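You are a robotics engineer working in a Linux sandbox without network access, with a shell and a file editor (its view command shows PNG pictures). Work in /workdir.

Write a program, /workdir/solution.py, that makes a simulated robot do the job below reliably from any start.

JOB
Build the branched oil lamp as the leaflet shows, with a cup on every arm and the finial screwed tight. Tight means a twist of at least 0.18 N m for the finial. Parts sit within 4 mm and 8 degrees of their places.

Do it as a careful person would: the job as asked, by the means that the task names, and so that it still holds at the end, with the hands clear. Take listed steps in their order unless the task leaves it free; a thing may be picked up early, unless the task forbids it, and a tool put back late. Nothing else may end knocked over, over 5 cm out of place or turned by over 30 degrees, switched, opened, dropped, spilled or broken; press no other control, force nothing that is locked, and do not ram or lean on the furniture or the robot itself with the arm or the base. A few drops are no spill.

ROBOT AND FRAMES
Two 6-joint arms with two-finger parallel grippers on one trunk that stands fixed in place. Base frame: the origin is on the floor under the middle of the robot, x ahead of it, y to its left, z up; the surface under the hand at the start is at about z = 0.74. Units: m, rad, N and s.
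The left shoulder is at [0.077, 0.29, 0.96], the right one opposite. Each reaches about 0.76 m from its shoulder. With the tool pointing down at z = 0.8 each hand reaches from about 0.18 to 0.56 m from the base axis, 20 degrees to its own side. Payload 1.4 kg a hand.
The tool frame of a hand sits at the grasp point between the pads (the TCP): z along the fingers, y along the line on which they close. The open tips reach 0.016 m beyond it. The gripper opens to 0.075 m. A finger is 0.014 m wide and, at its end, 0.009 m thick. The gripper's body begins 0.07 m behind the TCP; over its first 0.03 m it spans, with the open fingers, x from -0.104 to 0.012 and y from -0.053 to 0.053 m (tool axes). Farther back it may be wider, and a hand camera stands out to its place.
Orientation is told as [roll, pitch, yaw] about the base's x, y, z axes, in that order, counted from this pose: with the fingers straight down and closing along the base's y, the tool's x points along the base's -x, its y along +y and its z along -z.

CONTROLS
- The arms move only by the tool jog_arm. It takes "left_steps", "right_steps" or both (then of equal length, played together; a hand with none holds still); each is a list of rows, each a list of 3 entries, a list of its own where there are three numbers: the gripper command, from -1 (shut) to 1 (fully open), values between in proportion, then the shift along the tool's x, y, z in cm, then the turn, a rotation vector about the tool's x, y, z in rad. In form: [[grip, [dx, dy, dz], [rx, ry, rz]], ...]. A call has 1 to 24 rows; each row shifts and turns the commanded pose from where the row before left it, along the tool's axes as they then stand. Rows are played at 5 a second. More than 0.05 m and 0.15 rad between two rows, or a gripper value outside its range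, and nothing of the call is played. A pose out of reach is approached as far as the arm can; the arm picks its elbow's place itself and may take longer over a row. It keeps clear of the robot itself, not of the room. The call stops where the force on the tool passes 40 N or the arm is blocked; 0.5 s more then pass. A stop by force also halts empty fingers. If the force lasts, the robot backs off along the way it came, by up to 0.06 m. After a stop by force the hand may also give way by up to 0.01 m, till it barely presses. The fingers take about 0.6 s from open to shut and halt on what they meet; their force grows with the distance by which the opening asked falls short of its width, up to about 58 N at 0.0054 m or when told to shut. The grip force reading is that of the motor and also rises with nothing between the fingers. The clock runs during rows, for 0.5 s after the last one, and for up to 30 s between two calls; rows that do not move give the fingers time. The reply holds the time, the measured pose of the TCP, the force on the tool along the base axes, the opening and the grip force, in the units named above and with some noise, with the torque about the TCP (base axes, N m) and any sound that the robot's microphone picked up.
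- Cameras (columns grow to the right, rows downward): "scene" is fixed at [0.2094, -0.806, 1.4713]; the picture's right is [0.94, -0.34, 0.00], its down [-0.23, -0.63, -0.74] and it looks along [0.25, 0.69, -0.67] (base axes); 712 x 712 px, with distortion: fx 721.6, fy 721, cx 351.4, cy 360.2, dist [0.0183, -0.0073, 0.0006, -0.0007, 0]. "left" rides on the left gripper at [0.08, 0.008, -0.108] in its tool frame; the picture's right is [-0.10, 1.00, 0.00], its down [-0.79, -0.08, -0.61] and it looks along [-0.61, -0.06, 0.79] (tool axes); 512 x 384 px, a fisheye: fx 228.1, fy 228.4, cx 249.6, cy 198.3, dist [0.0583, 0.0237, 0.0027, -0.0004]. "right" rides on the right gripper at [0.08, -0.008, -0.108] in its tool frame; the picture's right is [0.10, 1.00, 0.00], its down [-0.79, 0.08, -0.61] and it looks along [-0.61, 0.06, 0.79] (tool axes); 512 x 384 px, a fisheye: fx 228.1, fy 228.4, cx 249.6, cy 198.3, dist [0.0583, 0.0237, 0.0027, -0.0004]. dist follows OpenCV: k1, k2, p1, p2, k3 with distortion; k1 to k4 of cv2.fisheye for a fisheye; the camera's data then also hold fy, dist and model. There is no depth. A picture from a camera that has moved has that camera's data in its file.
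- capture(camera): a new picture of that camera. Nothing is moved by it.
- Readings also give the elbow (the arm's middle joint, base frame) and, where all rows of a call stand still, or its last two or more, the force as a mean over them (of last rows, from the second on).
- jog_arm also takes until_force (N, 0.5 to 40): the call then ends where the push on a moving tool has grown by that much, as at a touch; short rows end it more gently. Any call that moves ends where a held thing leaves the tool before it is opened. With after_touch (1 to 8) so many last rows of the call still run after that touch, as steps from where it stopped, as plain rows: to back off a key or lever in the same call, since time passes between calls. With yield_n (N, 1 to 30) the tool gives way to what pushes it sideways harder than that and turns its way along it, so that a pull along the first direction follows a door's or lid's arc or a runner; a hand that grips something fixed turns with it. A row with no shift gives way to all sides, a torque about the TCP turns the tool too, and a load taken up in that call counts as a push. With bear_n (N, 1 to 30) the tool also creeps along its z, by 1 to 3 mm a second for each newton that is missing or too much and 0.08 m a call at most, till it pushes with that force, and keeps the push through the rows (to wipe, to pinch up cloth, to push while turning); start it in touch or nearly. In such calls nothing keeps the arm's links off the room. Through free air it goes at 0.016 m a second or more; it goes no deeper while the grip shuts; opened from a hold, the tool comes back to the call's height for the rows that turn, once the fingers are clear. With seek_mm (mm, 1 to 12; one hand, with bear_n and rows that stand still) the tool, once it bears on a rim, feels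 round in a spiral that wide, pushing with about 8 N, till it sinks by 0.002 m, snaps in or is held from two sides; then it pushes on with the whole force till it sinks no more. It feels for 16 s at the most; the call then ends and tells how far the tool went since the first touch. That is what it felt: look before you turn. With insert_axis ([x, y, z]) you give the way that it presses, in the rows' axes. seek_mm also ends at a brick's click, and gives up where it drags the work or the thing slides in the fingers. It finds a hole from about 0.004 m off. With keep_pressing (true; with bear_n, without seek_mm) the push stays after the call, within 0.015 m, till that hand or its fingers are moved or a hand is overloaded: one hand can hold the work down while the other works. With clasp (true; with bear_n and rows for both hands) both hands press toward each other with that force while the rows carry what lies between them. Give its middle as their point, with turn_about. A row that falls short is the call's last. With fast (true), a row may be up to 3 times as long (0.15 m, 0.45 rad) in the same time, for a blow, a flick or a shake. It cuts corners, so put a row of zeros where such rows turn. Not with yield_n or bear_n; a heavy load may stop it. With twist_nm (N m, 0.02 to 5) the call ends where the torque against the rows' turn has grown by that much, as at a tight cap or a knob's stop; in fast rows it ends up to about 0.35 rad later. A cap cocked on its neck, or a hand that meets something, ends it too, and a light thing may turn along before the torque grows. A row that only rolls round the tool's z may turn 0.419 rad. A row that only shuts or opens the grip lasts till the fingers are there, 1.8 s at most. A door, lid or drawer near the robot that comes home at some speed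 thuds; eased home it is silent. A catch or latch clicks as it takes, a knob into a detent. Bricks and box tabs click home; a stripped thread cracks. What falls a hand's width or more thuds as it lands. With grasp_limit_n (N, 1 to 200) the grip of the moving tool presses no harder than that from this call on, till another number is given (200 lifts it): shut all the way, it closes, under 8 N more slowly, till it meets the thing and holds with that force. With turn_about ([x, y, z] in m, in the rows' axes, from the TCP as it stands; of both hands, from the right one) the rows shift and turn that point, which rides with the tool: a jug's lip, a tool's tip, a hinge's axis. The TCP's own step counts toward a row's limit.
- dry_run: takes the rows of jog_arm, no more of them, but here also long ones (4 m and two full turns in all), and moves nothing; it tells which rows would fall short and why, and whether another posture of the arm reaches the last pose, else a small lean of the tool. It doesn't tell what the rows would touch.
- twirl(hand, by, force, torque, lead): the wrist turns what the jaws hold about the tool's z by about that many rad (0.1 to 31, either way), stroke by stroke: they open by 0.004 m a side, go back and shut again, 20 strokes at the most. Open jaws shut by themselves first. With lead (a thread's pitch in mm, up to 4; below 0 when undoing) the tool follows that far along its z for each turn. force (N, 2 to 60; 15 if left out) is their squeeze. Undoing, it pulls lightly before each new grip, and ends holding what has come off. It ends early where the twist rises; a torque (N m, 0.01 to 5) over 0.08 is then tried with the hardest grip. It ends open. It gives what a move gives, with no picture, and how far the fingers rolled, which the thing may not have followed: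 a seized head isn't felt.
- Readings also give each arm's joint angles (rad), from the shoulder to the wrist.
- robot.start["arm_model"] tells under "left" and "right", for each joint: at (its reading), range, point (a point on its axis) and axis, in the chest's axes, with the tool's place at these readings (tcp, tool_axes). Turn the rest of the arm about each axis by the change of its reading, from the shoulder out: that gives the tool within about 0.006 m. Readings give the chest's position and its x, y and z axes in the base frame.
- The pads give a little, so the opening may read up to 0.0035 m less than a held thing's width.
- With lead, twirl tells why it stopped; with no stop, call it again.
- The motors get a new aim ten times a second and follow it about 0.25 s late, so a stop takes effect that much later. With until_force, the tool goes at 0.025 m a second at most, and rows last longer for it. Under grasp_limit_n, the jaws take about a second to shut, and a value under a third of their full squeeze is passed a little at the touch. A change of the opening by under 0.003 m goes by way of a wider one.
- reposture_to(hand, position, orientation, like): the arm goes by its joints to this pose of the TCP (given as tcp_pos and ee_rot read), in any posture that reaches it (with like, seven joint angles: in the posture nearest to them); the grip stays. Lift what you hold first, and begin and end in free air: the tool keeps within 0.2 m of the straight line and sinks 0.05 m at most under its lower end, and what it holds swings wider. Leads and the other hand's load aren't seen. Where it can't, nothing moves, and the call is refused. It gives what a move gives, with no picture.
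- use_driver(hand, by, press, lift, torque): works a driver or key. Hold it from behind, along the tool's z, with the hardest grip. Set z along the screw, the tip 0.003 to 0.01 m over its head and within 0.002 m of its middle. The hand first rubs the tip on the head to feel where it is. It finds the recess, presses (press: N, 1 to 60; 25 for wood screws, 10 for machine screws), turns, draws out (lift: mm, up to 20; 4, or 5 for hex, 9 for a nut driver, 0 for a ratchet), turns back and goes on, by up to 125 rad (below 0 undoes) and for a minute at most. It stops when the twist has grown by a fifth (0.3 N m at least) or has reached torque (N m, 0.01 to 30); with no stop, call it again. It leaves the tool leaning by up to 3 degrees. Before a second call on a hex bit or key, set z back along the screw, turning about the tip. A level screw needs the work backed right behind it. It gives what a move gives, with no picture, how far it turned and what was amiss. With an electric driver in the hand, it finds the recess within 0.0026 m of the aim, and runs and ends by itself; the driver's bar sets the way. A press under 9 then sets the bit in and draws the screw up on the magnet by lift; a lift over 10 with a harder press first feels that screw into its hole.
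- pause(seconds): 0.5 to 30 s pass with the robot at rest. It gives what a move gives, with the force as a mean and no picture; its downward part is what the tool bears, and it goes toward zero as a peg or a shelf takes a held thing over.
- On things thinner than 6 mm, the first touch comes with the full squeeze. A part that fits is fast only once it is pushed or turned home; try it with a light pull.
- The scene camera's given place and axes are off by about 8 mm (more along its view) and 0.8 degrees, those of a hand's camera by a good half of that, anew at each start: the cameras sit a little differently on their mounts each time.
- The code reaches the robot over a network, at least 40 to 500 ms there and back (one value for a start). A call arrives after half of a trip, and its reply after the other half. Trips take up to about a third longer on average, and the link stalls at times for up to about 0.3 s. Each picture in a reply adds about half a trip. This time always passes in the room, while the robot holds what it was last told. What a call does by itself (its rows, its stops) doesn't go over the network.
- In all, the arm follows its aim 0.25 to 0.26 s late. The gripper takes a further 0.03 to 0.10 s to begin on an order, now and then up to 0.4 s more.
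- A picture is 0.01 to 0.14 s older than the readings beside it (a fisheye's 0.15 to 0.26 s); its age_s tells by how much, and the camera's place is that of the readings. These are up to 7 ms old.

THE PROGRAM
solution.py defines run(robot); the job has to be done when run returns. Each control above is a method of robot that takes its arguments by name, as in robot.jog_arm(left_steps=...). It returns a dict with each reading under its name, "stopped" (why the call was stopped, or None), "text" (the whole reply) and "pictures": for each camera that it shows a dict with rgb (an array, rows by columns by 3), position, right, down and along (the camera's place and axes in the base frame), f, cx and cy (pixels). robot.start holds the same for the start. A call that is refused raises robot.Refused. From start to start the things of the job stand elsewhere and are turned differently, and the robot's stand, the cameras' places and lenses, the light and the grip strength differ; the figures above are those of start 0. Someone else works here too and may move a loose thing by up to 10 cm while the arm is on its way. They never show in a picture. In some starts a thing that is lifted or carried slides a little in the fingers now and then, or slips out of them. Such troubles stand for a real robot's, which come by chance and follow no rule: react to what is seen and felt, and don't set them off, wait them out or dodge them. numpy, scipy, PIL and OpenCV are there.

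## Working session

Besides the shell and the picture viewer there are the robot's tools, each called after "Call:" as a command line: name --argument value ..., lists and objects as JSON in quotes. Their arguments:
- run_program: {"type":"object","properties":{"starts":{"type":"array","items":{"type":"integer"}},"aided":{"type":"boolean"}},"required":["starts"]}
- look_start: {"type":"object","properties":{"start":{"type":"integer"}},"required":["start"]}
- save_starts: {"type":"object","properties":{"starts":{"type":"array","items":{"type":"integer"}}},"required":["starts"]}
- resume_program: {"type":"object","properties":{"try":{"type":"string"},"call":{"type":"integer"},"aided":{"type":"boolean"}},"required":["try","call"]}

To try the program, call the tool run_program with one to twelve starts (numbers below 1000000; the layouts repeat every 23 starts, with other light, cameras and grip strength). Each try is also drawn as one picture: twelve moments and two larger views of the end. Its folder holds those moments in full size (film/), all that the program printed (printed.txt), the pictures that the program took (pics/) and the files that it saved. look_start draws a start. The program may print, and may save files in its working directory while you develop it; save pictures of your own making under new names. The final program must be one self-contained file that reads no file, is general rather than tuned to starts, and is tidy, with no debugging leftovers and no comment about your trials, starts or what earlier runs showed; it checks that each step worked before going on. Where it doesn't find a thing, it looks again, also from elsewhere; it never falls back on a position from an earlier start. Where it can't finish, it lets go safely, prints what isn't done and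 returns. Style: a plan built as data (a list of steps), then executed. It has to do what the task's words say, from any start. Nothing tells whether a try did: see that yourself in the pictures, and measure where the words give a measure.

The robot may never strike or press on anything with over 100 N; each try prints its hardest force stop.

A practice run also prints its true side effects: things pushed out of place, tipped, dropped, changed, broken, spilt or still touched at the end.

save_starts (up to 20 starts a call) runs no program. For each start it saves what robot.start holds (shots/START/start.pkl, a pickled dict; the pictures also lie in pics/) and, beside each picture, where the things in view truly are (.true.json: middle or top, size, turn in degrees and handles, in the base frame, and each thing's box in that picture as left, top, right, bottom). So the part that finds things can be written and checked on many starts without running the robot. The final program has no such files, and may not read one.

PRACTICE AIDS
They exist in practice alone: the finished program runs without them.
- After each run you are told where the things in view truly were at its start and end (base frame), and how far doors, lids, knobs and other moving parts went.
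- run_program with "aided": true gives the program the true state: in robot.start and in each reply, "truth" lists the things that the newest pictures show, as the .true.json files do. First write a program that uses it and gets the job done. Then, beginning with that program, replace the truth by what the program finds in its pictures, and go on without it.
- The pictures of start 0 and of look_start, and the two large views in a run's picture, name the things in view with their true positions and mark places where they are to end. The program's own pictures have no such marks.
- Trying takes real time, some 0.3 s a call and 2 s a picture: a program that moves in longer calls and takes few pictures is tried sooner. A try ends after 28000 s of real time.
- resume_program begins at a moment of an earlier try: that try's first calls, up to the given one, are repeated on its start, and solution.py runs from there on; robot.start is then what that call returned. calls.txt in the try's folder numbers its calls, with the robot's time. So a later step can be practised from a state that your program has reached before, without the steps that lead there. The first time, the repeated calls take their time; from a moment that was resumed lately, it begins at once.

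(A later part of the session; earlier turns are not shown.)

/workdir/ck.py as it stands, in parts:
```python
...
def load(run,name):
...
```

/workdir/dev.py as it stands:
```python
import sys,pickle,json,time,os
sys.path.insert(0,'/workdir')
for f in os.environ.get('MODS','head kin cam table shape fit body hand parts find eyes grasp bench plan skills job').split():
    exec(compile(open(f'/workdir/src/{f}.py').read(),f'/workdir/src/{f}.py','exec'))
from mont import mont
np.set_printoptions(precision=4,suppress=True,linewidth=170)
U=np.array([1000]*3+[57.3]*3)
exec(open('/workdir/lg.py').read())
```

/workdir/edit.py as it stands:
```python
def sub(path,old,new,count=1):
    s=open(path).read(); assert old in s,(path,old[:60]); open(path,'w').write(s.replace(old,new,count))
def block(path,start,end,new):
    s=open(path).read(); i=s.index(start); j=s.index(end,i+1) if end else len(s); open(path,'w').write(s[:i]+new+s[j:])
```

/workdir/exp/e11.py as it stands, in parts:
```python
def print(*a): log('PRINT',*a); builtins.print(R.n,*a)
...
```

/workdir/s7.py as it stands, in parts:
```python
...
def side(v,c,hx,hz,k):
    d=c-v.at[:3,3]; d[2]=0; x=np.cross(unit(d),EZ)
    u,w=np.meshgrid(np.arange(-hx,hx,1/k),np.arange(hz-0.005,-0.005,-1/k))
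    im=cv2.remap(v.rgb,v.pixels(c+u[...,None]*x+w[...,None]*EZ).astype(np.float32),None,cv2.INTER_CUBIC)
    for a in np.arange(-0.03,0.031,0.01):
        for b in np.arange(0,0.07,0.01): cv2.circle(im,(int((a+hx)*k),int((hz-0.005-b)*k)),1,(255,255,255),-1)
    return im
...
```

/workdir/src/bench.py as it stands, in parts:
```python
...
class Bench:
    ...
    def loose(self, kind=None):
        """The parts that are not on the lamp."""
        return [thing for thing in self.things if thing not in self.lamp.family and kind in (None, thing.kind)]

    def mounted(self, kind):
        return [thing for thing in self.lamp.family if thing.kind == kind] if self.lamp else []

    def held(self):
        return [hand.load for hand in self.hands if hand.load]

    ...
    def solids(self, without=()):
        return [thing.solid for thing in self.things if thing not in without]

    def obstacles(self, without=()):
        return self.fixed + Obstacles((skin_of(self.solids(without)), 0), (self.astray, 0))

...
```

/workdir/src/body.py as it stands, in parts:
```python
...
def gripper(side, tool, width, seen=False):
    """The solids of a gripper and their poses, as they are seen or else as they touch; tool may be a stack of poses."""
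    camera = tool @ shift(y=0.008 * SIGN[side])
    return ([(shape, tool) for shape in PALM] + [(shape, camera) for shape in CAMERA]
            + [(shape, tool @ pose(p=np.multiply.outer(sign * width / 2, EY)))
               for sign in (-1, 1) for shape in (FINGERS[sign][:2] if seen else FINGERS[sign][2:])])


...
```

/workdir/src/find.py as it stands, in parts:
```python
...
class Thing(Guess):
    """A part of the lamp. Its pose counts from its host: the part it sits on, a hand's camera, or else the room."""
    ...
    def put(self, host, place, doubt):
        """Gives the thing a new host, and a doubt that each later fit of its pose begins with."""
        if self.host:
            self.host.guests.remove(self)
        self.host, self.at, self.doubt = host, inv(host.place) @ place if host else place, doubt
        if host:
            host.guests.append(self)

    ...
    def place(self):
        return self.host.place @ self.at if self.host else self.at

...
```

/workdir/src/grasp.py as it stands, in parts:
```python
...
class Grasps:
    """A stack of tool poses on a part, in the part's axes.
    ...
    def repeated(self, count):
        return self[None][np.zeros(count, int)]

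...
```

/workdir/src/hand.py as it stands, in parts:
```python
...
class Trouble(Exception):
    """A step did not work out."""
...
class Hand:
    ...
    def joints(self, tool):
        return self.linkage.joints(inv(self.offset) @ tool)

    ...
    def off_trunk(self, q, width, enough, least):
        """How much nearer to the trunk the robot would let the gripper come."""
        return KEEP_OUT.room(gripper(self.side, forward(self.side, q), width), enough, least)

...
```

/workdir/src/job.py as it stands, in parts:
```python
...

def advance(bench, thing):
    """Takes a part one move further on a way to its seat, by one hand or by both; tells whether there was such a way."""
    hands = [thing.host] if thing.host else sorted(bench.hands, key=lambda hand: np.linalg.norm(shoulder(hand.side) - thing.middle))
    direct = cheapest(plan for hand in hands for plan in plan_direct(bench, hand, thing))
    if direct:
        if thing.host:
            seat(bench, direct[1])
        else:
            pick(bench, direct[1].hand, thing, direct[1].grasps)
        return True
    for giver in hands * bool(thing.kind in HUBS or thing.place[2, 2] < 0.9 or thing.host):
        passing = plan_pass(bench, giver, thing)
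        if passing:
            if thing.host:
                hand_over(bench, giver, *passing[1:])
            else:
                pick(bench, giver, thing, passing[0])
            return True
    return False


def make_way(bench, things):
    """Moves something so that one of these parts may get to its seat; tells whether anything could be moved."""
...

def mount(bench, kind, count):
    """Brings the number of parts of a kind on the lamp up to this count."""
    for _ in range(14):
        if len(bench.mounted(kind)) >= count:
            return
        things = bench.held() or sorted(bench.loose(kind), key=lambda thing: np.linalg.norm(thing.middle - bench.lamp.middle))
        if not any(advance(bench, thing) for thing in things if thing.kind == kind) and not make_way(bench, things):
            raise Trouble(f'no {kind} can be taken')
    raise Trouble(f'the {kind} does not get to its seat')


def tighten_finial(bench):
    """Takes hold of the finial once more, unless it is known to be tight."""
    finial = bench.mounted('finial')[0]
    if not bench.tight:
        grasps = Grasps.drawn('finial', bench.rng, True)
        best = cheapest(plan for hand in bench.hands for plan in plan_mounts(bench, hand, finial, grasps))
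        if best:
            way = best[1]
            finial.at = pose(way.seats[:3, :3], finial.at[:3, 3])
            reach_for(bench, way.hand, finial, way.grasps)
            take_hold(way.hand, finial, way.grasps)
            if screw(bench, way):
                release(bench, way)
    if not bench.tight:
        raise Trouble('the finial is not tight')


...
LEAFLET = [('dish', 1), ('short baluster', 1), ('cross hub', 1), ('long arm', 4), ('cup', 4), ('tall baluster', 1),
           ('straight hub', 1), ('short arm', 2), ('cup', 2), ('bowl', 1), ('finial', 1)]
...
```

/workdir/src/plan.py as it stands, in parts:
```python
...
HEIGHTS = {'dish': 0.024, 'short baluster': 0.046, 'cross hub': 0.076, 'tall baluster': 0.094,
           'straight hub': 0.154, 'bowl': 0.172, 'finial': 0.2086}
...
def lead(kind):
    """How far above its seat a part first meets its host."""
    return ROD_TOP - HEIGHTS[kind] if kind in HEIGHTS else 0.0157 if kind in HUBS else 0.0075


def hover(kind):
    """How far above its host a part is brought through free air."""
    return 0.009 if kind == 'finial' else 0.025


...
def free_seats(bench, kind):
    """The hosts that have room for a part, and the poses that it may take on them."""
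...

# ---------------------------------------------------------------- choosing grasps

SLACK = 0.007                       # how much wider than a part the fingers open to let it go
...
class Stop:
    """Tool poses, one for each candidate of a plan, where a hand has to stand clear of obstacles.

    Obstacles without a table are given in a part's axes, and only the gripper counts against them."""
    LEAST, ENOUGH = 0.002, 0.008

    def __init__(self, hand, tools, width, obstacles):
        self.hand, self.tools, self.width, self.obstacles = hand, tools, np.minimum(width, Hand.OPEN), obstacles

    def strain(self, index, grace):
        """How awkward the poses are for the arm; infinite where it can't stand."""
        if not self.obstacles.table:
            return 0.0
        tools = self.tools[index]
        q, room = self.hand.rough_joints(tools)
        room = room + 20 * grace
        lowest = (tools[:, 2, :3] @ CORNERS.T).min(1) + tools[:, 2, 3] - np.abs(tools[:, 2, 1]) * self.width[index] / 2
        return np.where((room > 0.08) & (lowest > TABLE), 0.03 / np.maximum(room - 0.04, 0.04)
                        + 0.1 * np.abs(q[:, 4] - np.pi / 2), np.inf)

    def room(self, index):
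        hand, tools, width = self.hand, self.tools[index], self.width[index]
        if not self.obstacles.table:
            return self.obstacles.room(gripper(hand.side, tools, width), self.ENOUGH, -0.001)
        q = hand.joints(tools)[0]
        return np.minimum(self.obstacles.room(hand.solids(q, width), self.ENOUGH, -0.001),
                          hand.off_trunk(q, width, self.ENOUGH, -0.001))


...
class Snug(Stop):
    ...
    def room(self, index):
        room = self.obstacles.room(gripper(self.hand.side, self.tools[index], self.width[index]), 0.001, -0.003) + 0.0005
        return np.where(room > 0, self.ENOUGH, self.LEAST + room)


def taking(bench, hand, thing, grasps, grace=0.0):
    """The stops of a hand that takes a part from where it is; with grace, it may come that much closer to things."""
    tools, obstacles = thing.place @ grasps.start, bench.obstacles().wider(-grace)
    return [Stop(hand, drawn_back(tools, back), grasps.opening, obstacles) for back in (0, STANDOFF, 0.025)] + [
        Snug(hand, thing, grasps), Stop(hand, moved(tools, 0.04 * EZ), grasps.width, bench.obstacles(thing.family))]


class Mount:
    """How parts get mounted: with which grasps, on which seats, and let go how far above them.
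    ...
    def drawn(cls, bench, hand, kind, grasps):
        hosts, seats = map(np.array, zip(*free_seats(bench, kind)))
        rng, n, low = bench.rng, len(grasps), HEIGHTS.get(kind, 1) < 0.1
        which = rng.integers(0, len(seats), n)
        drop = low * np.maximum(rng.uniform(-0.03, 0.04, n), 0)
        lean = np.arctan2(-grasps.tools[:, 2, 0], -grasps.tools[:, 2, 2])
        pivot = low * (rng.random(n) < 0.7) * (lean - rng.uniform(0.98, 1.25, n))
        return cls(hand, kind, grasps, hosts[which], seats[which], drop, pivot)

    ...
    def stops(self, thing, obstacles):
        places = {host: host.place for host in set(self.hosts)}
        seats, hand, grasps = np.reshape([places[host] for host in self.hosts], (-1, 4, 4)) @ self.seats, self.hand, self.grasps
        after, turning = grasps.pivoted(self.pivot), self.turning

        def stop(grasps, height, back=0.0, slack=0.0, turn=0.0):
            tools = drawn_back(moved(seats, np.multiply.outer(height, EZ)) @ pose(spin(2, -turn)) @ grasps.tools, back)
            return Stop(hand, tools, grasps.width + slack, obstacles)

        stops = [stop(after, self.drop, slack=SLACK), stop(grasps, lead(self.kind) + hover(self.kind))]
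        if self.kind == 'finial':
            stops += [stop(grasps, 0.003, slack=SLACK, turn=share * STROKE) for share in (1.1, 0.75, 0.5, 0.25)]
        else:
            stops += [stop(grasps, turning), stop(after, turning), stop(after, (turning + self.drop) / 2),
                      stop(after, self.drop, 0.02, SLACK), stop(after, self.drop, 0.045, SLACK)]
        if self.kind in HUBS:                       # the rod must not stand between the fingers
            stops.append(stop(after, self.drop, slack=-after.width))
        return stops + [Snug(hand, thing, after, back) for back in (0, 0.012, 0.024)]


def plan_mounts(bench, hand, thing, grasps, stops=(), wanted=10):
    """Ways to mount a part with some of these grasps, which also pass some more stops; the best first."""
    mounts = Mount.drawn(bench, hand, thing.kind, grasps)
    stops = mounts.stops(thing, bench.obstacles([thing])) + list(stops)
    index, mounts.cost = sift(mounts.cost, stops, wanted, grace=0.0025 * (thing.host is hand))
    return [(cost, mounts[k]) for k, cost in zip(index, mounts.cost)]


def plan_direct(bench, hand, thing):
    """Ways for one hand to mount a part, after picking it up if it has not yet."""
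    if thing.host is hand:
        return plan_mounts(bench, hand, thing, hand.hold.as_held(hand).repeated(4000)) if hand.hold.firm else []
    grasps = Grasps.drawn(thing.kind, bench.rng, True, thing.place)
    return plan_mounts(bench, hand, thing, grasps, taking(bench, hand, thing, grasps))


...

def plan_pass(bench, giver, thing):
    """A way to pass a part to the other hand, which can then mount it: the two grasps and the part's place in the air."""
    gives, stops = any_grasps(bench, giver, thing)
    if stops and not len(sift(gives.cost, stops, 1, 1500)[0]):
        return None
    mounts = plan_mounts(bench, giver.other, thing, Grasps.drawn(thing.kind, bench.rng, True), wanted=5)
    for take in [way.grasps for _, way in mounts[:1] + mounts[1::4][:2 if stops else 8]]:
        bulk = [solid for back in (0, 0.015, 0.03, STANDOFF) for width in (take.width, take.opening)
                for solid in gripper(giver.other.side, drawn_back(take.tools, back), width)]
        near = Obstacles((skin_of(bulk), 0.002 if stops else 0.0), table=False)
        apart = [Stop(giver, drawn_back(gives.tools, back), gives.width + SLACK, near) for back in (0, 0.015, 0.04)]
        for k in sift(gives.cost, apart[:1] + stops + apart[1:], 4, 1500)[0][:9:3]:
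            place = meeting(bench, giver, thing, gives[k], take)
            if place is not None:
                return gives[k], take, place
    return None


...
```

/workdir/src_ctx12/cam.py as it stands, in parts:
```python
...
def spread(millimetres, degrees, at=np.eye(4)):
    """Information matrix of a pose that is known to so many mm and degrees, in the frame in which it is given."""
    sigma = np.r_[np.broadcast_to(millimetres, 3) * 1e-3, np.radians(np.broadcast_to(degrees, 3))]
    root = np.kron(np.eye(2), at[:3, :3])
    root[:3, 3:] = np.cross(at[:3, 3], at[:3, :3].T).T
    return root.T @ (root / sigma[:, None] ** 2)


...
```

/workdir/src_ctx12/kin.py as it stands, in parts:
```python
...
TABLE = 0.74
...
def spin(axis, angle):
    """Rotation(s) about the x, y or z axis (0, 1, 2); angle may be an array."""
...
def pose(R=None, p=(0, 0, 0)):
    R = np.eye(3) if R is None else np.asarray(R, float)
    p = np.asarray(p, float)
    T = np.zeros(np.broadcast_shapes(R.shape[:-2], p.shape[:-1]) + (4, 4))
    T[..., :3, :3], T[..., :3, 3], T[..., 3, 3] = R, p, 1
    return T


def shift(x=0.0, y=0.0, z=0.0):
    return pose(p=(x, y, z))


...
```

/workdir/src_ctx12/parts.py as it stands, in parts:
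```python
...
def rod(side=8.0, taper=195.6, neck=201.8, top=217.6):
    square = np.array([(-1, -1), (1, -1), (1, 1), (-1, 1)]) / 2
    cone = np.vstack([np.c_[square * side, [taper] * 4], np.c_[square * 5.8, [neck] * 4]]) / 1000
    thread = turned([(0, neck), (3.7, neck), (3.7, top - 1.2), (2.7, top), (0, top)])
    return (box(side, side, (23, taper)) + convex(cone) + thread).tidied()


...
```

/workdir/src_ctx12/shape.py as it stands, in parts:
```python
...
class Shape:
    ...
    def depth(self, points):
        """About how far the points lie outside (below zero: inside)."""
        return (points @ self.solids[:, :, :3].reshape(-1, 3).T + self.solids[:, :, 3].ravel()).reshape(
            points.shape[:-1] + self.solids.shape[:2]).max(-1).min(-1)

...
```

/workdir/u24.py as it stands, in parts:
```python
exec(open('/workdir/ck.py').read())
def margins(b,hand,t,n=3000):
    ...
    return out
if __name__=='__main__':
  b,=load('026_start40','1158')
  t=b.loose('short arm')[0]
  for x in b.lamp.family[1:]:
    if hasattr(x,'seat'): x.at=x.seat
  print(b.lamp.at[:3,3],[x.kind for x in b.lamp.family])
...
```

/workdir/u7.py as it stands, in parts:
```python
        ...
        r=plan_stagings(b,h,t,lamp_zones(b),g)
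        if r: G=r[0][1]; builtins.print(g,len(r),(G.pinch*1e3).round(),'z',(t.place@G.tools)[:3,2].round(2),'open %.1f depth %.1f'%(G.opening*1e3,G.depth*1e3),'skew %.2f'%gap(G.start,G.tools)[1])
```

```bash
cd /workdir; export OMP_NUM_THREADS=1; sed -n 1,110p src/find.py; sed -i "s/if hasattr(x,'seat'): x.at=x.seat/if x.seat is not None: x.at=x.seat/" u24.py; timeout 550 python3 u24.py
```

```text
# ---------------------------------------------------------------- finding parts in pictures

class Thing(Guess):
    """A part of the lamp. Its pose counts from its host: the part it sits on, a hand's camera, or else the room."""

    def __init__(self, kind, at):
        super().__init__(at, spread(5, 12))
        self.kind, self.shape, self.likeness = kind, SHAPES[kind], 0.0
        self.host, self.guests, self.seat, self.doubt = None, [], None, spread(2, 3)
        rise = self.middle[2] - self.shape.middle[2] - TABLE
        self.standing = 'arm' not in kind and at[2, 2] > 0.9 and abs(rise) < 0.007
        if self.standing:
            self.at = pose(swing(at[:3, 2], EZ) @ at[:3, :3], self.middle - (self.shape.middle[2] + rise) * EZ)
            self.information = spread((5, 5, 0.3), (0.2, 0.2, 15))

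    def put(self, host, place, doubt):
        """Gives the thing a new host, and a doubt that each later fit of its pose begins with."""
        if self.host:
            self.host.guests.remove(self)
        self.host, self.at, self.doubt = host, inv(host.place) @ place if host else place, doubt
        if host:
            host.guests.append(self)

    def lay(self, place):
        """Puts the thing on the table, where later fits may shift and turn it, but hardly lift or tilt it."""
        if 'arm' not in self.kind and place[2, 2] > 0.999:
            self.put(None, place, spread((2, 2, 0.2), (0.1, 0.1, 3 if 'hub' in self.kind else 0.7)))
        else:
            self.put(None, place, spread((3, 3, 0.4), (1.5, 1.5, 6), moved(place, -apply(place, self.shape.middle))))

    @property
    def place(self):
        return self.host.place @ self.at if self.host else self.at

    @property
    def chain(self):
        return (self.host.chain if self.host else []) + [(self, False)]

    @property
    def family(self):
        return [self] + [thing for guest in self.guests for thing in guest.family]

    @property
    def middle(self):
        return apply(self.place, self.shape.middle)

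    @property
    def solid(self):
        return self.shape, self.place


def lattice(low, high, size):
    return np.stack(np.meshgrid(*(np.arange(a, b, size, dtype=np.float32) for a, b in zip(low, high)), indexing='ij'), -1)


def in_the_way(solids, view, target, radius):
    """Those of the solids that may hide, or be hidden by, a ball about the target."""
    eye = view.at[:3, 3]
    rays = np.array([apply(at, shape.middle) for shape, at in solids] + [target]) - eye
    size = np.arcsin(np.minimum(np.r_[[shape.radius for shape, _ in solids], radius] / np.linalg.norm(rays, axis=1), 1))
    apart = np.arccos(np.clip(unit(rays) @ unit(rays[-1]), -1, 1))
    return [solid for solid, near in zip(solids, apart < size + size[-1]) if near]


def silhouette(view, shape, at):
    """A window of the picture about the shape, and the pixels in it that the shape covers."""
    uv, size = view.pixels(apply(at, shape.skin)), (view.lens.width, view.lens.height)
    (left, top), (right, bottom) = np.clip([uv.min(0) - 6, uv.max(0) + 7], 0, size).astype(int)
    window, back = np.s_[top:bottom, left:right], inv(at) @ view.at
    rays, covered = view.lens.grid[window], np.zeros((bottom - top, right - left), np.uint8)
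    if covered.size:
        cv2.fillConvexPoly(covered, cv2.convexHull((uv - (left, top)).round().astype(np.int32)), 1)
        covered = cv2.dilate(covered, np.ones((3, 3), np.uint8))
        covered[covered > 0] = shape.hides(apply(back, 2 * rays[covered > 0]), back[:3, 3])
    return window, covered


def widened(image, pixels):
    return cv2.dilate(image, cv2.getStructuringElement(cv2.MORPH_ELLIPSE, (2 * pixels + 1,) * 2))


def showing(views, thing, most=7):
    """Those of the views that show a thing best."""
    points = apply(thing.place, thing.shape.probes[0])
    worth = np.array([v.sample(v.clear, points).mean() ** 2 / np.linalg.norm(v.at[:3, 3] - thing.middle) for v in views])
    return [views[k] for k in np.argsort(-worth)[:most] if worth[k] > 1.2]


def sightings_of(thing, views, solids, fixed=False):
    """Sightings whose fit leaves the views where they are; if fixed, also the thing's hosts."""
    chain = [(Guess(thing.host.place, spread(0.3, 0.1)), False), (thing, False)] if fixed and thing.host else thing.chain
    return [Sighting(v, thing.shape, chain[-1:] if v is thing.chain[0][0] else [(Guess(v.at, v.information), True)] + chain,
                     in_the_way(solids, v, thing.middle, thing.shape.radius), thing.kind != 'rod') for v in views]


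def likeness(sightings, taken=None):
    """How well fitted sightings show their shape: new brass inside its outline, none round it, and its edges."""
    inside, around, edges = np.zeros((3, 2))
    for s in sightings:
        if s.count:
            T, lens = s.relative(), s.view.lens
            at, across = lens.project(apply(T, s.shape.edges[s.index[s.rim], 0])), s.across[s.rim]
            size = lens.f[0] / np.linalg.norm(apply(T, s.shape.middle))
            inner, outer = at - max(0.0022 * size, 1.2) * across, at + max(0.003 * size, 3) * across
            weight = s.share[s.rim] * ~s.shape.hides(apply(inv(T), 2 * lens.rays(outer)), inv(T)[:3, 3], 0.001)
            free = [1 - sample(taken[s.view], uv) if taken else 1 for uv in (inner, outer)]
            inside += (weight * free[0]) @ sample(s.view.evidence, inner), (weight * (1 + free[0]) / 2).sum()
            around += (weight * free[1]) @ np.maximum(sample(s.view.evidence, outer), 0), (weight * free[1]).sum()
[ 0.37 -0.12  0.74] ['foot', 'rod', 'dish', 'short baluster', 'cross hub', 'long arm', 'cup', 'long arm', 'cup', 'long arm', 'cup', 'long arm', 'cup', 'tall baluster', 'straight hub']
[0.36, -0.11] 45 l -140: best -9.0 n>2: 0/0 (0) | l   40: best -9.0 n>2: 0/0 (0) | r -140: best 3.5 n>2: 17/600 (4031) | r   40: best 4.3 n>2: 14/600 (3842)
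[0.36, -0.11] 135 l  -50: best -0.5 n>2: 0/600 (2303) | l  130: best 3.6 n>2: 14/600 (3101) | r  -50: best 3.2 n>2: 4/600 (7448) | r  130: best 6.2 n>2: 19/600 (6460)
[0.36, -0.11] 33 l -150: best -9.0 n>2: 0/0 (0) | l   30: best -9.0 n>2: 0/0 (0) | r -150: best 3.3 n>2: 27/600 (4045) | r   30: best 4.4 n>2: 18/600 (3907)
[0.36, -0.11] 57 l -120: best -0.5 n>2: 0/600 (3463) | l   60: best 2.9 n>2: 11/600 (2701) | r -120: best 3.4 n>2: 17/600 (4209) | r   60: best 4.7 n>2: 16/600 (3959)
[0.36, -0.11] 123 l  -60: best -0.5 n>2: 0/600 (2397) | l  120: best 3.9 n>2: 14/600 (3031) | r  -60: best 0.7 n>2: 0/600 (3553) | r  120: best -0.1 n>2: 0/600 (3196)
[0.36, -0.11] 147 l  -30: best -0.5 n>2: 0/600 (2284) | l  150: best 3.8 n>2: 9/600 (3031) | r  -30: best 3.8 n>2: 3/600 (8032) | r  150: best 7.3 n>2: 25/600 (8531)
[0.38, -0.11] 45 l -140: best -9.0 n>2: 0/0 (0) | l   40: best -9.0 n>2: 0/0 (0) | r -140: best 3.6 n>2: 22/600 (4020) | r   40: best 4.1 n>2: 12/600 (3772)
[0.38, -0.11] 135 l  -50: best -0.5 n>2: 0/600 (2164) | l  130: best 3.8 n>2: 23/600 (2763) | r  -50: best 0.4 n>2: 0/600 (7175) | r  130: best 5.8 n>2: 18/600 (5666)
[0.38, -0.11] 33 l -150: best -9.0 n>2: 0/0 (0) | l   30: best -9.0 n>2: 0/0 (0) | r -150: best 3.4 n>2: 14/600 (3904) | r   30: best 4.4 n>2: 14/600 (3858)
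[0.38, -0.11] 57 l -120: best -0.5 n>2: 0/600 (2415) | l   60: best -1.0 n>2: 0/403 (403) | r -120: best 3.9 n>2: 19/600 (4205) | r   60: best 4.0 n>2: 8/600 (3901)
[0.38, -0.11] 123 l  -60: best -0.5 n>2: 0/600 (2264) | l  120: best 3.2 n>2: 16/600 (2793) | r  -60: best -1.0 n>2: 0/600 (1503) | r  120: best -1.0 n>2: 0/573 (573)
[0.38, -0.11] 147 l  -30: best -0.5 n>2: 0/600 (2254) | l  150: best 3.9 n>2: 14/600 (2720) | r  -30: best 3.1 n>2: 5/600 (7515) | r  150: best 6.7 n>2: 29/600 (8204)
[0.36, -0.09] 45 l -140: best -9.0 n>2: 0/0 (0) | l   40: best -9.0 n>2: 0/0 (0) | r -140: best 3.8 n>2: 23/600 (4031) | r   40: best 4.7 n>2: 13/600 (3871)
[0.36, -0.09] 135 l  -50: best -0.5 n>2: 0/600 (2595) | l  130: best 3.9 n>2: 8/600 (3407) | r  -50: best 1.6 n>2: 0/600 (6374) | r  130: best 3.5 n>2: 7/600 (3896)
[0.36, -0.09] 33 l -150: best -9.0 n>2: 0/0 (0) | l   30: best -9.0 n>2: 0/0 (0) | r -150: best 4.1 n>2: 25/600 (3978) | r   30: best 3.9 n>2: 13/600 (3876)
[0.36, -0.09] 57 l -120: best -0.5 n>2: 0/600 (4124) | l   60: best 2.9 n>2: 8/600 (3078) | r -120: best 3.5 n>2: 11/600 (4135) | r   60: best 4.2 n>2: 10/600 (3867)
[0.36, -0.09] 123 l  -60: best -0.5 n>2: 0/600 (2604) | l  120: best 3.1 n>2: 7/600 (3314) | r  -60: best -1.0 n>2: 0/600 (1363) | r  120: best -0.8 n>2: 0/600 (2127)
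[0.36, -0.09] 147 l  -30: best -0.5 n>2: 0/600 (2543) | l  150: best 3.0 n>2: 10/600 (3271) | r  -30: best 1.8 n>2: 0/600 (8097) | r  150: best 6.6 n>2: 27/600 (8062)
[0.36, -0.13] 45 l -140: best -9.0 n>2: 0/0 (0) | l   40: best -9.0 n>2: 0/0 (0) | r -140: best 4.2 n>2: 22/600 (4131) | r   40: best 5.3 n>2: 22/600 (4025)
[0.36, -0.13] 135 l  -50: best -0.5 n>2: 0/600 (2143) | l  130: best 3.8 n>2: 17/600 (2698) | r  -50: best 4.2 n>2: 8/600 (8098) | r  130: best 7.1 n>2: 17/600 (7711)
[0.36, -0.13] 33 l -150: best -9.0 n>2: 0/0 (0) | l   30: best -9.0 n>2: 0/0 (0) | r -150: best 3.9 n>2: 22/600 (4047) | r   30: best 5.2 n>2: 16/600 (3969)
[0.36, -0.13] 57 l -120: best -0.5 n>2: 0/600 (2540) | l   60: best 3.9 n>2: 5/600 (2529) | r -120: best 3.9 n>2: 20/600 (4321) | r   60: best 4.7 n>2: 15/600 (4135)
[0.36, -0.13] 123 l  -60: best -0.5 n>2: 0/600 (2163) | l  120: best 3.3 n>2: 14/600 (2741) | r  -60: best 4.1 n>2: 8/600 (5868) | r  120: best 3.9 n>2: 11/600 (4663)
[0.36, -0.13] 147 l  -30: best -0.5 n>2: 0/600 (2101) | l  150: best 3.6 n>2: 11/600 (2739) | r  -30: best 5.2 n>2: 6/600 (7674) | r  150: best 7.5 n>2: 25/600 (8682)
[0.34, -0.11] 45 l -140: best -9.0 n>2: 0/0 (0) | l   40: best -9.0 n>2: 0/0 (0) | r -140: best 3.3 n>2: 19/600 (4194) | r   40: best 5.5 n>2: 13/600 (3937)
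[0.34, -0.11] 135 l  -50: best -0.5 n>2: 0/600 (2585) | l  130: best 3.3 n>2: 14/600 (3156) | r  -50: best 4.9 n>2: 7/600 (7840) | r  130: best 6.9 n>2: 29/600 (7147)
[0.34, -0.11] 33 l -150: best -9.0 n>2: 0/0 (0) | l   30: best -9.0 n>2: 0/0 (0) | r -150: best 3.9 n>2: 15/600 (4106) | r   30: best 6.1 n>2: 13/600 (3897)
[0.34, -0.11] 57 l -120: best -0.5 n>2: 0/600 (4212) | l   60: best 3.3 n>2: 12/600 (4223) | r -120: best 3.9 n>2: 15/600 (4159) | r   60: best 5.9 n>2: 24/600 (4049)
[0.34, -0.11] 123 l  -60: best -0.5 n>2: 0/600 (2551) | l  120: best 3.7 n>2: 19/600 (3173) | r  -60: best 4.9 n>2: 23/600 (5730) | r  120: best 5.2 n>2: 16/600 (5959)
[0.34, -0.11] 147 l  -30: best -0.5 n>2: 0/600 (2569) | l  150: best 3.6 n>2: 15/600 (3237) | r  -30: best 4.4 n>2: 10/600 (8448) | r  150: best 6.3 n>2: 23/600 (8786)
```

```bash
cd /workdir; export OMP_NUM_THREADS=1; python3 - <<'E'
from edit import *
sub('src/plan.py','''# ---------------------------------------------------------------- choosing grasps
''','''def handy(kind, place):
    """The straight hub has to point ahead and to the left: then the right hand reaches both of its sockets."""
    return kind != 'straight hub' or place[0, 0] * place[1, 0] > 0


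# ---------------------------------------------------------------- choosing grasps
''')
sub('src/plan.py','''        hosts, seats = map(np.array, zip(*free_seats(bench, kind)))
''','''        free = [(host, seat) for host, seat in free_seats(bench, kind) if handy(kind, host.place @ seat)]
        hosts, seats = map(np.array, zip(*free))
''')
E
cat > u25.py <<'E'
exec(open('/workdir/ck.py').read())
def margins(b,hand,t,n=600):
    g=Grasps.drawn(t.kind,b.rng,True); m=Mount.drawn(b,hand,t.kind,g); stops=m.stops(t,b.obstacles([t]))
    P=np.array([(h.place@s)[:3,:] for h,s in zip(m.hosts,m.seats)])
    d=P[:,:2,3]-b.lamp.at[:2,3]
    yaw=np.degrees(np.arctan2(d[:,1],d[:,0])).round() if t.kind not in HEIGHTS else np.zeros(len(P))
    out=[]
    for y in np.unique(yaw):
        idx=np.nonzero(yaw==y)[0]; N=len(idx)
        for s in stops: idx=idx[np.isfinite(s.strain(idx,0)+0*idx)]
        n0=len(idx); idx=b.rng.permutation(idx)[:n]; room=np.full(len(idx),0.008)
        for s in stops:
            k=np.nonzero(room>0.0015)[0]
            if len(k): room[k]=np.minimum(room[k],s.room(idx[k]))
        if len(room) and room.max()>0.0015: out.append('%s%4d %.1f %4.1f%%'%(hand.side[0],y,room.max()*1e3,100*(room>0.002).mean()*n0/N))
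    return out
if __name__=='__main__':
  b,=load('026_start40','1158')
  for p,yaw in eval(sys.argv[1]):
    foot=b.lamp=Thing('foot',pose(spin(2,np.radians(yaw)),np.r_[p,TABLE])); rod=Thing('rod',foot.at); rod.put(foot,foot.at,spread(1,1)); b.things=foot.family
    print(p,yaw)
    for kind,count in LEAFLET:
        for i in range(count):
            t=Thing(kind,shift(0.4,0.4,TABLE+0.02)); b.things.append(t)
            if i==0 or kind=='long arm' and i==3: print('  %-14s'%kind,' | '.join(sum([margins(b,h,t,300) for h in b.hands],[])),flush=True)
            h,s=[(h,s) for h,s in free_seats(b,kind) if handy(kind,h.place@s)][0]; t.put(h,h.place@s,spread(1,1))
E
(timeout 560 python3 u25.py "[((0.36,-0.11),45),((0.38,-0.09),33),((0.38,-0.09),57)]" > v/a.txt 2>&1 &  timeout 560 python3 u25.py "[((0.34,-0.11),33),((0.36,-0.13),57),((0.40,-0.11),45)]" > v/b.txt 2>&1; wait); cat v/a.txt v/b.txt
```

```text
(0.36, -0.11) 45
  dish           l   0 7.9  1.6% | r   0 7.9  1.4%
  short baluster l   0 8.0  3.3% | r   0 8.0  3.9%
  cross hub      l   0 8.0  4.4% | r   0 8.0  4.7%
  long arm       l 135 3.3  0.2% | r-135 1.8  0.0% | r -45 5.6  1.8% | r  45 5.2  0.9% | r 135 6.5  2.7%
  long arm       r -45 7.1  2.2%
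  cup            l-135 8.0  3.0% | l -45 8.0  0.7% | l  45 8.0 12.4% | l 135 8.0 28.6% | r-135 8.0 32.5% | r -45 8.0 25.7% | r  45 8.0 13.5% | r 135 8.0 23.5%
  tall baluster  l   0 8.0  2.6% | r   0 8.0  5.5%
  straight hub   l   0 8.0  3.8% | r   0 8.0  4.4%
  short arm      r-135 3.7  0.3% | r  45 4.1  0.4%
  cup            l-135 8.0  4.0% | l  45 8.0  9.0% | r-135 8.0 17.4% | r  45 8.0 11.3%
  bowl           l   0 8.0  1.0% | r   0 8.0  6.9%
  finial         r   0 2.6  0.5%
(0.38, -0.09) 33
  dish           l   0 8.0  1.6% | r   0 7.9  2.5%
  short baluster l   0 8.0  3.5% | r   0 8.0  6.3%
  cross hub      l   0 8.0  4.6% | r   0 8.0  6.1%
  long arm       l 123 3.6  0.5% | r-147 2.7  0.3% | r -57 5.2  2.3% | r  33 4.5  0.2% | r 123 6.3  3.4%
  long arm       r -57 4.6  2.1%
  cup            l-147 8.0  6.0% | l -57 8.0  0.5% | l  33 8.0  9.2% | l 123 8.0 30.7% | r-147 8.0 33.6% | r -57 8.0 24.6% | r  33 8.0  9.8% | r 123 8.0 19.2%
  tall baluster  l   0 8.0  2.8% | r   0 8.0  6.1%
  straight hub   l   0 8.0  4.3% | r   0 4.0  0.7%
  short arm      r-147 3.3  0.7% | r  33 3.9  0.1%
  cup            l-147 8.0  5.9% | l  33 8.0  7.7% | r-147 8.0 17.3% | r  33 8.0 10.2%
  bowl           l   0 8.0  1.3% | r   0 8.0  5.9%
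  finial         r   0 2.2  0.0%
(0.38, -0.09) 57
  dish           l   0 7.9  1.4% | r   0 7.7  2.6%
  short baluster l   0 8.0  3.5% | r   0 8.0  6.7%
  cross hub      l   0 8.0  6.1% | r   0 8.0 11.8%
  long arm       l  57 6.6  2.3% | l 147 3.6  0.4% | r-123 3.6  0.5% | r -33 7.1  1.1% | r  57 4.9  0.5% | r 147 6.8  2.9%
  long arm       r -33 5.8  1.9%
  cup            l-123 8.0  3.3% | l -33 8.0  1.3% | l  57 8.0 15.8% | l 147 8.0 27.5% | r-123 8.0 34.0% | r -33 8.0 16.6% | r  57 8.0 11.7% | r 147 8.0 23.8%
  tall baluster  l   0 8.0  2.8% | r   0 8.0  5.3%
  straight hub   l   0 8.0  4.1% | r   0 8.0 10.8%
  short arm      r-123 3.6  0.5% | r  57 3.9  0.3%
  cup            l-123 8.0  4.3% | l  57 8.0  9.9% | r-123 8.0 17.8% | r  57 8.0 10.2%
  bowl           l   0 8.0  1.4% | r   0 8.0  6.0%
  finial         r   0 2.1  0.0%
(0.34, -0.11) 33
  dish           l   0 7.9  1.7% | r   0 6.6  1.3%
  short baluster l   0 8.0  2.8% | r   0 8.0  3.0%
  cross hub      l   0 8.0  4.6% | r   0 8.0  0.3%
  long arm       l 123 2.8  0.4% | r-147 2.1  0.1% | r -57 4.2  1.9% | r  33 6.2  0.8% | r 123 5.8  3.0%
  long arm       r -57 6.4  2.8%
  cup            l-147 8.0  3.5% | l -57 8.0  0.8% | l  33 8.0 11.6% | l 123 8.0 27.8% | r-147 8.0 29.6% | r -57 8.0 27.1% | r  33 8.0 15.7% | r 123 8.0 22.9%
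  tall baluster  l   0 8.0  2.9% | r   0 8.0  5.8%
  straight hub   l   0 8.0  4.5% | r   0 4.1  0.6%
  short arm      r-147 3.8  0.6% | r  33 5.4  0.9%
  cup            l-147 8.0  5.1% | l  33 8.0  8.3% | r-147 8.0 15.7% | r  33 8.0 12.4%
  bowl           l   0 7.9  0.8% | r   0 8.0  6.7%
  finial         r   0 2.5  0.7%
(0.36, -0.13) 57
  dish           l   0 7.9  1.2% | r   0 7.8  1.3%
  short baluster l   0 8.0  3.2% | r   0 8.0  3.6%
  cross hub      l   0 8.0  5.0% | r   0 8.0 11.5%
  long arm       l  57 5.2  1.7% | l 147 2.8  0.1% | r-123 3.1  0.9% | r -33 6.8  2.2% | r  57 5.2  0.8% | r 147 6.6  1.3%
  long arm       r -33 5.4  2.8%
  cup            l-123 8.0  1.2% | l -33 8.0  1.1% | l  57 8.0 15.4% | l 147 8.0 20.9% | r-123 8.0 33.3% | r -33 8.0 21.1% | r  57 8.0 16.9% | r 147 8.0 22.5%
  tall baluster  l   0 8.0  2.2% | r   0 8.0  5.4%
  straight hub   l   0 8.0  3.2% | r   0 8.0 13.6%
  short arm      l  57 3.2  0.2% | r-123 3.6  0.9% | r  57 5.7  0.5%
  cup            l-123 8.0  2.8% | l  57 8.0  8.6% | r-123 8.0 18.0% | r  57 8.0 11.8%
  bowl           l   0 8.0  1.0% | r   0 8.0  6.9%
  finial         r   0 2.6  0.8%
(0.4, -0.11) 45
  dish           l   0 7.9  1.5% | r   0 7.9  2.9%
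  short baluster l   0 8.0  3.6% | r   0 8.0  7.2%
  cross hub      l   0 8.0  3.8% | r   0 8.0  7.8%
  long arm       l 135 3.3  0.3% | r-135 4.0  0.7% | r -45 6.6  2.2% | r  45 4.1  0.4% | r 135 5.8  2.2%
  long arm       r -45 5.5  2.9%
  cup            l-135 8.0  3.4% | l -45 8.0  0.3% | l  45 8.0  8.9% | l 135 8.0 27.6% | r-135 8.0 34.2% | r -45 8.0 18.1% | r  45 8.0 10.0% | r 135 8.0 22.4%
  tall baluster  l   0 8.0  2.3% | r   0 8.0  5.9%
  straight hub   l   0 8.0  3.0% | r   0 8.0  4.4%
  short arm      r-135 4.0  0.8% | r  45 3.9  0.2%
  cup            l-135 8.0  3.8% | l  45 8.0  6.8% | r-135 8.0 17.6% | r  45 8.0  9.8%
  bowl           l   0 4.5  0.4% | r   0 8.0  5.6%
  finial         r   0 1.9  0.0%
```

```bash
cd /workdir; export OMP_NUM_THREADS=1; cat > u26.py <<'E'
exec(open('/workdir/ck.py').read())
def detail(b,hand,t,yawsel=None,n=1500):
    g=Grasps.drawn(t.kind,b.rng,True); m=Mount.drawn(b,hand,t.kind,g); obs=b.obstacles([t]); stops=m.stops(t,obs)
    P=np.array([(h.place@s)[:3,:] for h,s in zip(m.hosts,m.seats)]); d=P[:,:2,3]-b.lamp.at[:2,3]
    yaw=np.degrees(np.arctan2(d[:,1],d[:,0])).round()
    idx=np.nonzero(np.abs(yaw-yawsel)<20)[0] if yawsel is not None else np.arange(len(P))
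    out=[len(idx)]
    for s in stops: idx=idx[np.isfinite(s.strain(idx,0)+0*idx)]; out.append(len(idx))
    idx=b.rng.permutation(idx)[:n]
    Rm=np.array([s.room(idx) for s in stops]); best=np.argsort(-Rm.min(0))[:4]
    print(t.kind,out)
    for k in best:
        j=Rm[:,k].argmin(); s=stops[j]; tools=s.tools[idx[k]][None]; w=s.width[idx[k]][None]; q=hand.joints(tools)[0]
        parts=[round(float(obs.room([x],0.02,-0.01)[0]*1e3),1) for x in hand.solids(q,w)]
        print('  ',(Rm[:,k]*1e3).round(1),'z',tools[0,:3,2].round(2),'depth %.1f'%(g.depth[idx[k]]*1e3),'stop',j,parts,'trunk %.1f'%(hand.off_trunk(q,w,0.02,-0.01)[0]*1e3))
b,=load('026_start40','1158')
for p,yaw in [((0.36,-0.11),45),((0.385,-0.11),45)]:
    foot=b.lamp=Thing('foot',pose(spin(2,np.radians(yaw)),np.r_[p,TABLE])); rod=Thing('rod',foot.at); rod.put(foot,foot.at,spread(1,1)); b.things=foot.family
    print(p,yaw)
    for kind,count in LEAFLET:
        for i in range(count):
            t=Thing(kind,shift(0.4,0.4,TABLE+0.02)); b.things.append(t)
            if i==0 and kind=='long arm': detail(b,b.hands[1],t,-135)
            if i==0 and kind=='short arm': detail(b,b.hands[1],t,-135)
            if kind=='finial': detail(b,b.hands[1],t)
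            h,s=[(h,s) for h,s in free_seats(b,kind) if handy(kind,h.place@s)][0]; t.put(h,h.place@s,spread(1,1))
E
timeout 560 python3 u26.py
```

```text
(0.36, -0.11) 45
long arm [9944, 2800, 2565, 2565, 2565, 2565, 2498, 2356, 2356, 2356, 2356, 2356]
   [4.1 8.  4.1 4.1 4.1 8.  8.  4.1 8.  8.  8. ] z [ 0.62  0.62 -0.47] depth 11.9 stop 0 [20.0, 20.0, 20.0, 20.0, 4.1, 4.1, 20.0, 20.0, 20.0, 20.0] trunk 20.0
   [3.9 8.  3.9 3.9 3.9 8.  8.  3.9 8.  8.  8. ] z [ 0.61  0.61 -0.5 ] depth 10.7 stop 0 [20.0, 20.0, 20.0, 20.0, 3.9, 3.9, 20.0, 20.0, 20.0, 20.0] trunk 20.0
   [3.7 7.9 3.7 3.7 3.7 8.  8.  3.7 8.  8.  8. ] z [ 0.61  0.61 -0.51] depth 9.9 stop 2 [20.0, 20.0, 20.0, 20.0, 3.7, 3.7, 20.0, 20.0, 20.0, 20.0] trunk 20.0
   [3.5 7.7 3.5 3.5 3.5 8.  8.  3.5 8.  8.  8. ] z [ 0.59  0.59 -0.55] depth 10.1 stop 0 [20.0, 20.0, 20.0, 20.0, 3.6, 3.5, 20.0, 20.0, 20.0, 20.0] trunk 20.0
short arm [20004, 4840, 4222, 4222, 4222, 4222, 4162, 4053, 4053, 4053, 4053, 4053]
   [4.1 8.  4.1 4.1 4.1 8.  8.  4.1 8.  8.  8. ] z [ 0.63  0.63 -0.45] depth 10.7 stop 0 [20.0, 20.0, 20.0, 20.0, 4.1, 4.1, 20.0, 20.0, 20.0, 20.0] trunk 20.0
   [4.1 8.  4.1 4.1 4.1 8.  8.  4.1 8.  8.  8. ] z [ 0.63  0.63 -0.46] depth 11.0 stop 0 [20.0, 20.0, 20.0, 20.0, 4.1, 4.1, 20.0, 20.0, 20.0, 20.0] trunk 20.0
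   [4. 8. 4. 4. 4. 8. 8. 4. 8. 8. 8.] z [ 0.62  0.62 -0.47] depth 10.6 stop 2 [20.0, 20.0, 20.0, 20.0, 4.0, 4.0, 20.0, 20.0, 20.0, 20.0] trunk 20.0
   [3.8 8.  3.8 3.8 3.8 8.  8.  3.8 8.  8.  8. ] z [ 0.62  0.62 -0.49] depth 9.0 stop 7 [20.0, 20.0, 20.0, 20.0, 3.8, 3.8, 20.0, 20.0, 20.0, 20.0] trunk 20.0
finial [40000, 20214, 16516, 2244, 2244, 2244, 2244, 2244, 2244, 2244]
   [2.5 8.  4.9 5.2 4.9 5.1 8.  8.  8. ] z [-0.01  0.16 -0.99] depth 12.9 stop 0 [20.0, 20.0, 20.0, 20.0, 2.5, 2.6, 20.0, 20.0, 20.0, 20.0] trunk 20.0
   [2.5 8.  5.2 5.2 5.  5.1 8.  8.  8. ] z [-0.01  0.17 -0.99] depth 13.0 stop 0 [20.0, 20.0, 20.0, 20.0, 2.5, 2.7, 20.0, 20.0, 20.0, 20.0] trunk 20.0
   [2.5 8.  4.8 5.  5.  4.9 8.  8.  8. ] z [-0.    0.18 -0.98] depth 12.9 stop 0 [20.0, 20.0, 20.0, 20.0, 2.5, 2.5, 20.0, 20.0, 20.0, 20.0] trunk 20.0
   [2.4 8.  5.5 5.3 5.2 5.3 8.  8.  8. ] z [-0.01  0.15 -0.99] depth 13.0 stop 0 [20.0, 20.0, 20.0, 20.0, 2.5, 2.4, 20.0, 20.0, 20.0, 20.0] trunk 20.0
(0.385, -0.11) 45
long arm [9968, 2765, 2541, 2541, 2541, 2541, 2539, 2410, 2410, 2410, 2410, 2410]
   [3.8 7.5 3.8 3.8 3.8 8.  8.  3.8 8.  8.  8. ] z [ 0.62  0.62 -0.49] depth 9.3 stop 7 [20.0, 20.0, 20.0, 20.0, 3.8, 3.8, 20.0, 20.0, 20.0, 20.0] trunk 20.0
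   [3.8 7.9 3.8 3.8 3.8 8.  8.  3.8 8.  8.  8. ] z [ 0.61  0.61 -0.51] depth 9.9 stop 2 [20.0, 20.0, 20.0, 20.0, 3.8, 3.8, 20.0, 20.0, 20.0, 20.0] trunk 20.0
   [3.7 7.2 3.7 3.7 3.7 8.  8.  3.7 8.  8.  8. ] z [ 0.61  0.61 -0.51] depth 9.1 stop 2 [20.0, 20.0, 20.0, 20.0, 3.7, 3.7, 20.0, 20.0, 20.0, 20.0] trunk 20.0
   [3.2 8.  3.2 3.2 3.2 8.  8.  3.2 8.  8.  8. ] z [ 0.64  0.64 -0.43] depth 10.7 stop 0 [20.0, 20.0, 20.0, 20.0, 3.2, 3.2, 20.0, 20.0, 20.0, 20.0] trunk 20.0
short arm [20088, 4912, 4315, 4315, 4315, 4315, 4260, 4139, 4139, 4139, 4139, 4139]
   [4.1 8.  4.1 4.1 4.1 8.  8.  4.1 8.  8.  8. ] z [ 0.63  0.63 -0.46] depth 11.0 stop 0 [20.0, 20.0, 20.0, 20.0, 4.1, 4.1, 20.0, 20.0, 20.0, 20.0] trunk 20.0
   [3.8 8.  3.8 3.8 3.8 8.  8.  3.8 8.  8.  8. ] z [ 0.5   0.5  -0.71] depth 11.8 stop 0 [20.0, 20.0, 20.0, 20.0, 3.8, 3.8, 20.0, 20.0, 20.0, 20.0] trunk 20.0
   [3.8 8.  3.8 3.8 3.8 8.  8.  3.8 8.  8.  8. ] z [ 0.61  0.61 -0.51] depth 10.1 stop 0 [20.0, 20.0, 20.0, 20.0, 3.8, 3.8, 20.0, 20.0, 20.0, 20.0] trunk 20.0
   [3.7 8.  3.7 3.7 3.7 8.  8.  3.7 8.  8.  8. ] z [ 0.6   0.6  -0.53] depth 9.9 stop 0 [20.0, 20.0, 20.0, 20.0, 3.7, 3.7, 20.0, 20.0, 20.0, 20.0] trunk 20.0
finial [40000, 18554, 14675, 589, 589, 589, 589, 589, 589, 589]
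   [2.2 8.  4.  4.3 4.3 4.1 8.  8.  8. ] z [-0.03  0.29 -0.96] depth 13.0 stop 0 [20.0, 20.0, 20.0, 20.0, 2.2, 2.2, 20.0, 20.0, 20.0, 20.0] trunk 20.0
   [2.1 8.  4.2 4.1 4.3 4.2 8.  8.  8. ] z [-0.03  0.28 -0.96] depth 12.9 stop 0 [20.0, 20.0, 20.0, 20.0, 2.1, 2.2, 20.0, 20.0, 20.0, 20.0] trunk 20.0
   [2.1 8.  4.3 4.2 4.2 4.3 8.  8.  8. ] z [-0.02  0.26 -0.96] depth 12.9 stop 0 [20.0, 20.0, 20.0, 20.0, 2.1, 2.3, 20.0, 20.0, 20.0, 20.0] trunk 20.0
   [2.1 8.  4.1 4.  4.2 4.1 8.  8.  8. ] z [-0.02  0.26 -0.96] depth 12.8 stop 0 [20.0, 20.0, 20.0, 20.0, 2.1, 2.1, 20.0, 20.0, 20.0, 20.0] trunk 20.0
```

```bash
cd /workdir; export OMP_NUM_THREADS=1; python3 - <<'E'
from edit import *
p='src/plan.py'
sub(p,"    LEAST, ENOUGH = 0.002, 0.008\n","    HOPELESS, LEAST, ENOUGH = -0.003, 0.002, 0.008\n")
sub(p,"room = room + 20 * grace","room = room + min(20 * grace, 0.06)")
sub(p,"""            return self.obstacles.room(gripper(hand.side, tools, width), self.ENOUGH, -0.001)
        q = hand.joints(tools)[0]
        return np.minimum(self.obstacles.room(hand.solids(q, width), self.ENOUGH, -0.001),
                          hand.off_trunk(q, width, self.ENOUGH, -0.001))""","""            return self.obstacles.room(gripper(hand.side, tools, width), self.ENOUGH, self.HOPELESS)
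        q = hand.joints(tools)[0]
        return np.minimum(self.obstacles.room(hand.solids(q, width), self.ENOUGH, self.HOPELESS),
                          hand.off_trunk(q, width, self.ENOUGH, self.HOPELESS))""")
sub(p,"""        room = self.obstacles.room(gripper(self.hand.side, self.tools[index], self.width[index]), 0.001, -0.003) + 0.0005
""","""        room = self.obstacles.room(gripper(self.hand.side, self.tools[index], self.width[index]), 0.001, -0.006) + 0.0005
""")
sub(p,"""        stops = [stop(after, self.drop, slack=SLACK), stop(grasps, lead(self.kind) + hover(self.kind))]
        if self.kind == 'finial':
""","""        finial = self.kind == 'finial'
        stops = [stop(after, self.drop + 0.001 * finial, slack=SLACK), stop(grasps, lead(self.kind) + hover(self.kind))]
        if finial:
""")
sub(p,"""def plan_mounts(bench, hand, thing, grasps, stops=(), wanted=10):
    \"\"\"Ways to mount a part with some of these grasps, which also pass some more stops; the best first.\"\"\"
""","""def plan_mounts(bench, hand, thing, grasps, grace, stops=(), wanted=10):
    \"\"\"Ways to mount a part with some of these grasps, which also pass some more stops; the best first.

    Once the part is in the hand, the margin that was kept for errors of the grasp may be used up.\"\"\"
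""")
sub(p,"grace=0.0025 * (thing.host is hand))","grace=min(grace + 0.0025 * (thing.host is hand), 0.0045))")
sub(p,"def plan_direct(bench, hand, thing):","def plan_direct(bench, hand, thing, grace):")
sub(p,".repeated(4000)) if hand.hold.firm",".repeated(4000), grace) if hand.hold.firm")
sub(p,"return plan_mounts(bench, hand, thing, grasps, taking(bench, hand, thing, grasps))","return plan_mounts(bench, hand, thing, grasps, grace, taking(bench, hand, thing, grasps))")
sub(p,"def plan_pass(bench, giver, thing):","def plan_pass(bench, giver, thing, grace):")
sub(p,"Grasps.drawn(thing.kind, bench.rng, True), wanted=5)","Grasps.drawn(thing.kind, bench.rng, True), grace, wanted=5)")
p='src/job.py'
sub(p,"def advance(bench, thing):","def advance(bench, thing, grace):")
sub(p,"plan_direct(bench, hand, thing))","plan_direct(bench, hand, thing, grace))")
sub(p,"plan_pass(bench, giver, thing)","plan_pass(bench, giver, thing, grace)")
block(p,"def mount(bench","def tighten_finial",'''def mount(bench, kind, count):
    """Brings the number of parts of a kind on the lamp up to this count. With each detour it gets less choosy."""
    detours = 0
    for _ in range(14):
        if len(bench.mounted(kind)) >= count:
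            return
        things = bench.held() or sorted(bench.loose(kind), key=lambda thing: np.linalg.norm(thing.middle - bench.lamp.middle))
        graces = (0.0, 0.002) if bench.held() else [np.clip(0.0007 * (detours - 1), 0, 0.002)]
        if not any(advance(bench, thing, grace) for grace in graces for thing in things if thing.kind == kind):
            detours += 1
            if not make_way(bench, things):
                raise Trouble(f'no {kind} can be taken')
    raise Trouble(f'the {kind} does not get to its seat')


''')
sub(p,"plan_mounts(bench, hand, finial, grasps))","plan_mounts(bench, hand, finial, grasps, 0.001))")
E
grep -n "plan_mounts\|plan_direct\|plan_pass" src/*.py; (./mockall.sh > /dev/null 2>&1 &) ; sleep 5
```

```text
src/job.py:64:    direct = cheapest(plan for hand in hands for plan in plan_direct(bench, hand, thing, grace))
src/job.py:72:        passing = plan_pass(bench, giver, thing, grace)
src/job.py:111:        best = cheapest(plan for hand in bench.hands for plan in plan_mounts(bench, hand, finial, grasps, 0.001))
src/plan.py:196:def plan_mounts(bench, hand, thing, grasps, grace, stops=(), wanted=10):
src/plan.py:206:def plan_direct(bench, hand, thing, grace):
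src/plan.py:209:        return plan_mounts(bench, hand, thing, hand.hold.as_held(hand).repeated(4000), grace) if hand.hold.firm else []
src/plan.py:211:    return plan_mounts(bench, hand, thing, grasps, grace, taking(bench, hand, thing, grasps))
src/plan.py:234:def plan_pass(bench, giver, thing, grace):
src/plan.py:239:    mounts = plan_mounts(bench, giver.other, thing, Grasps.drawn(thing.kind, bench.rng, True), grace, wanted=5)
```

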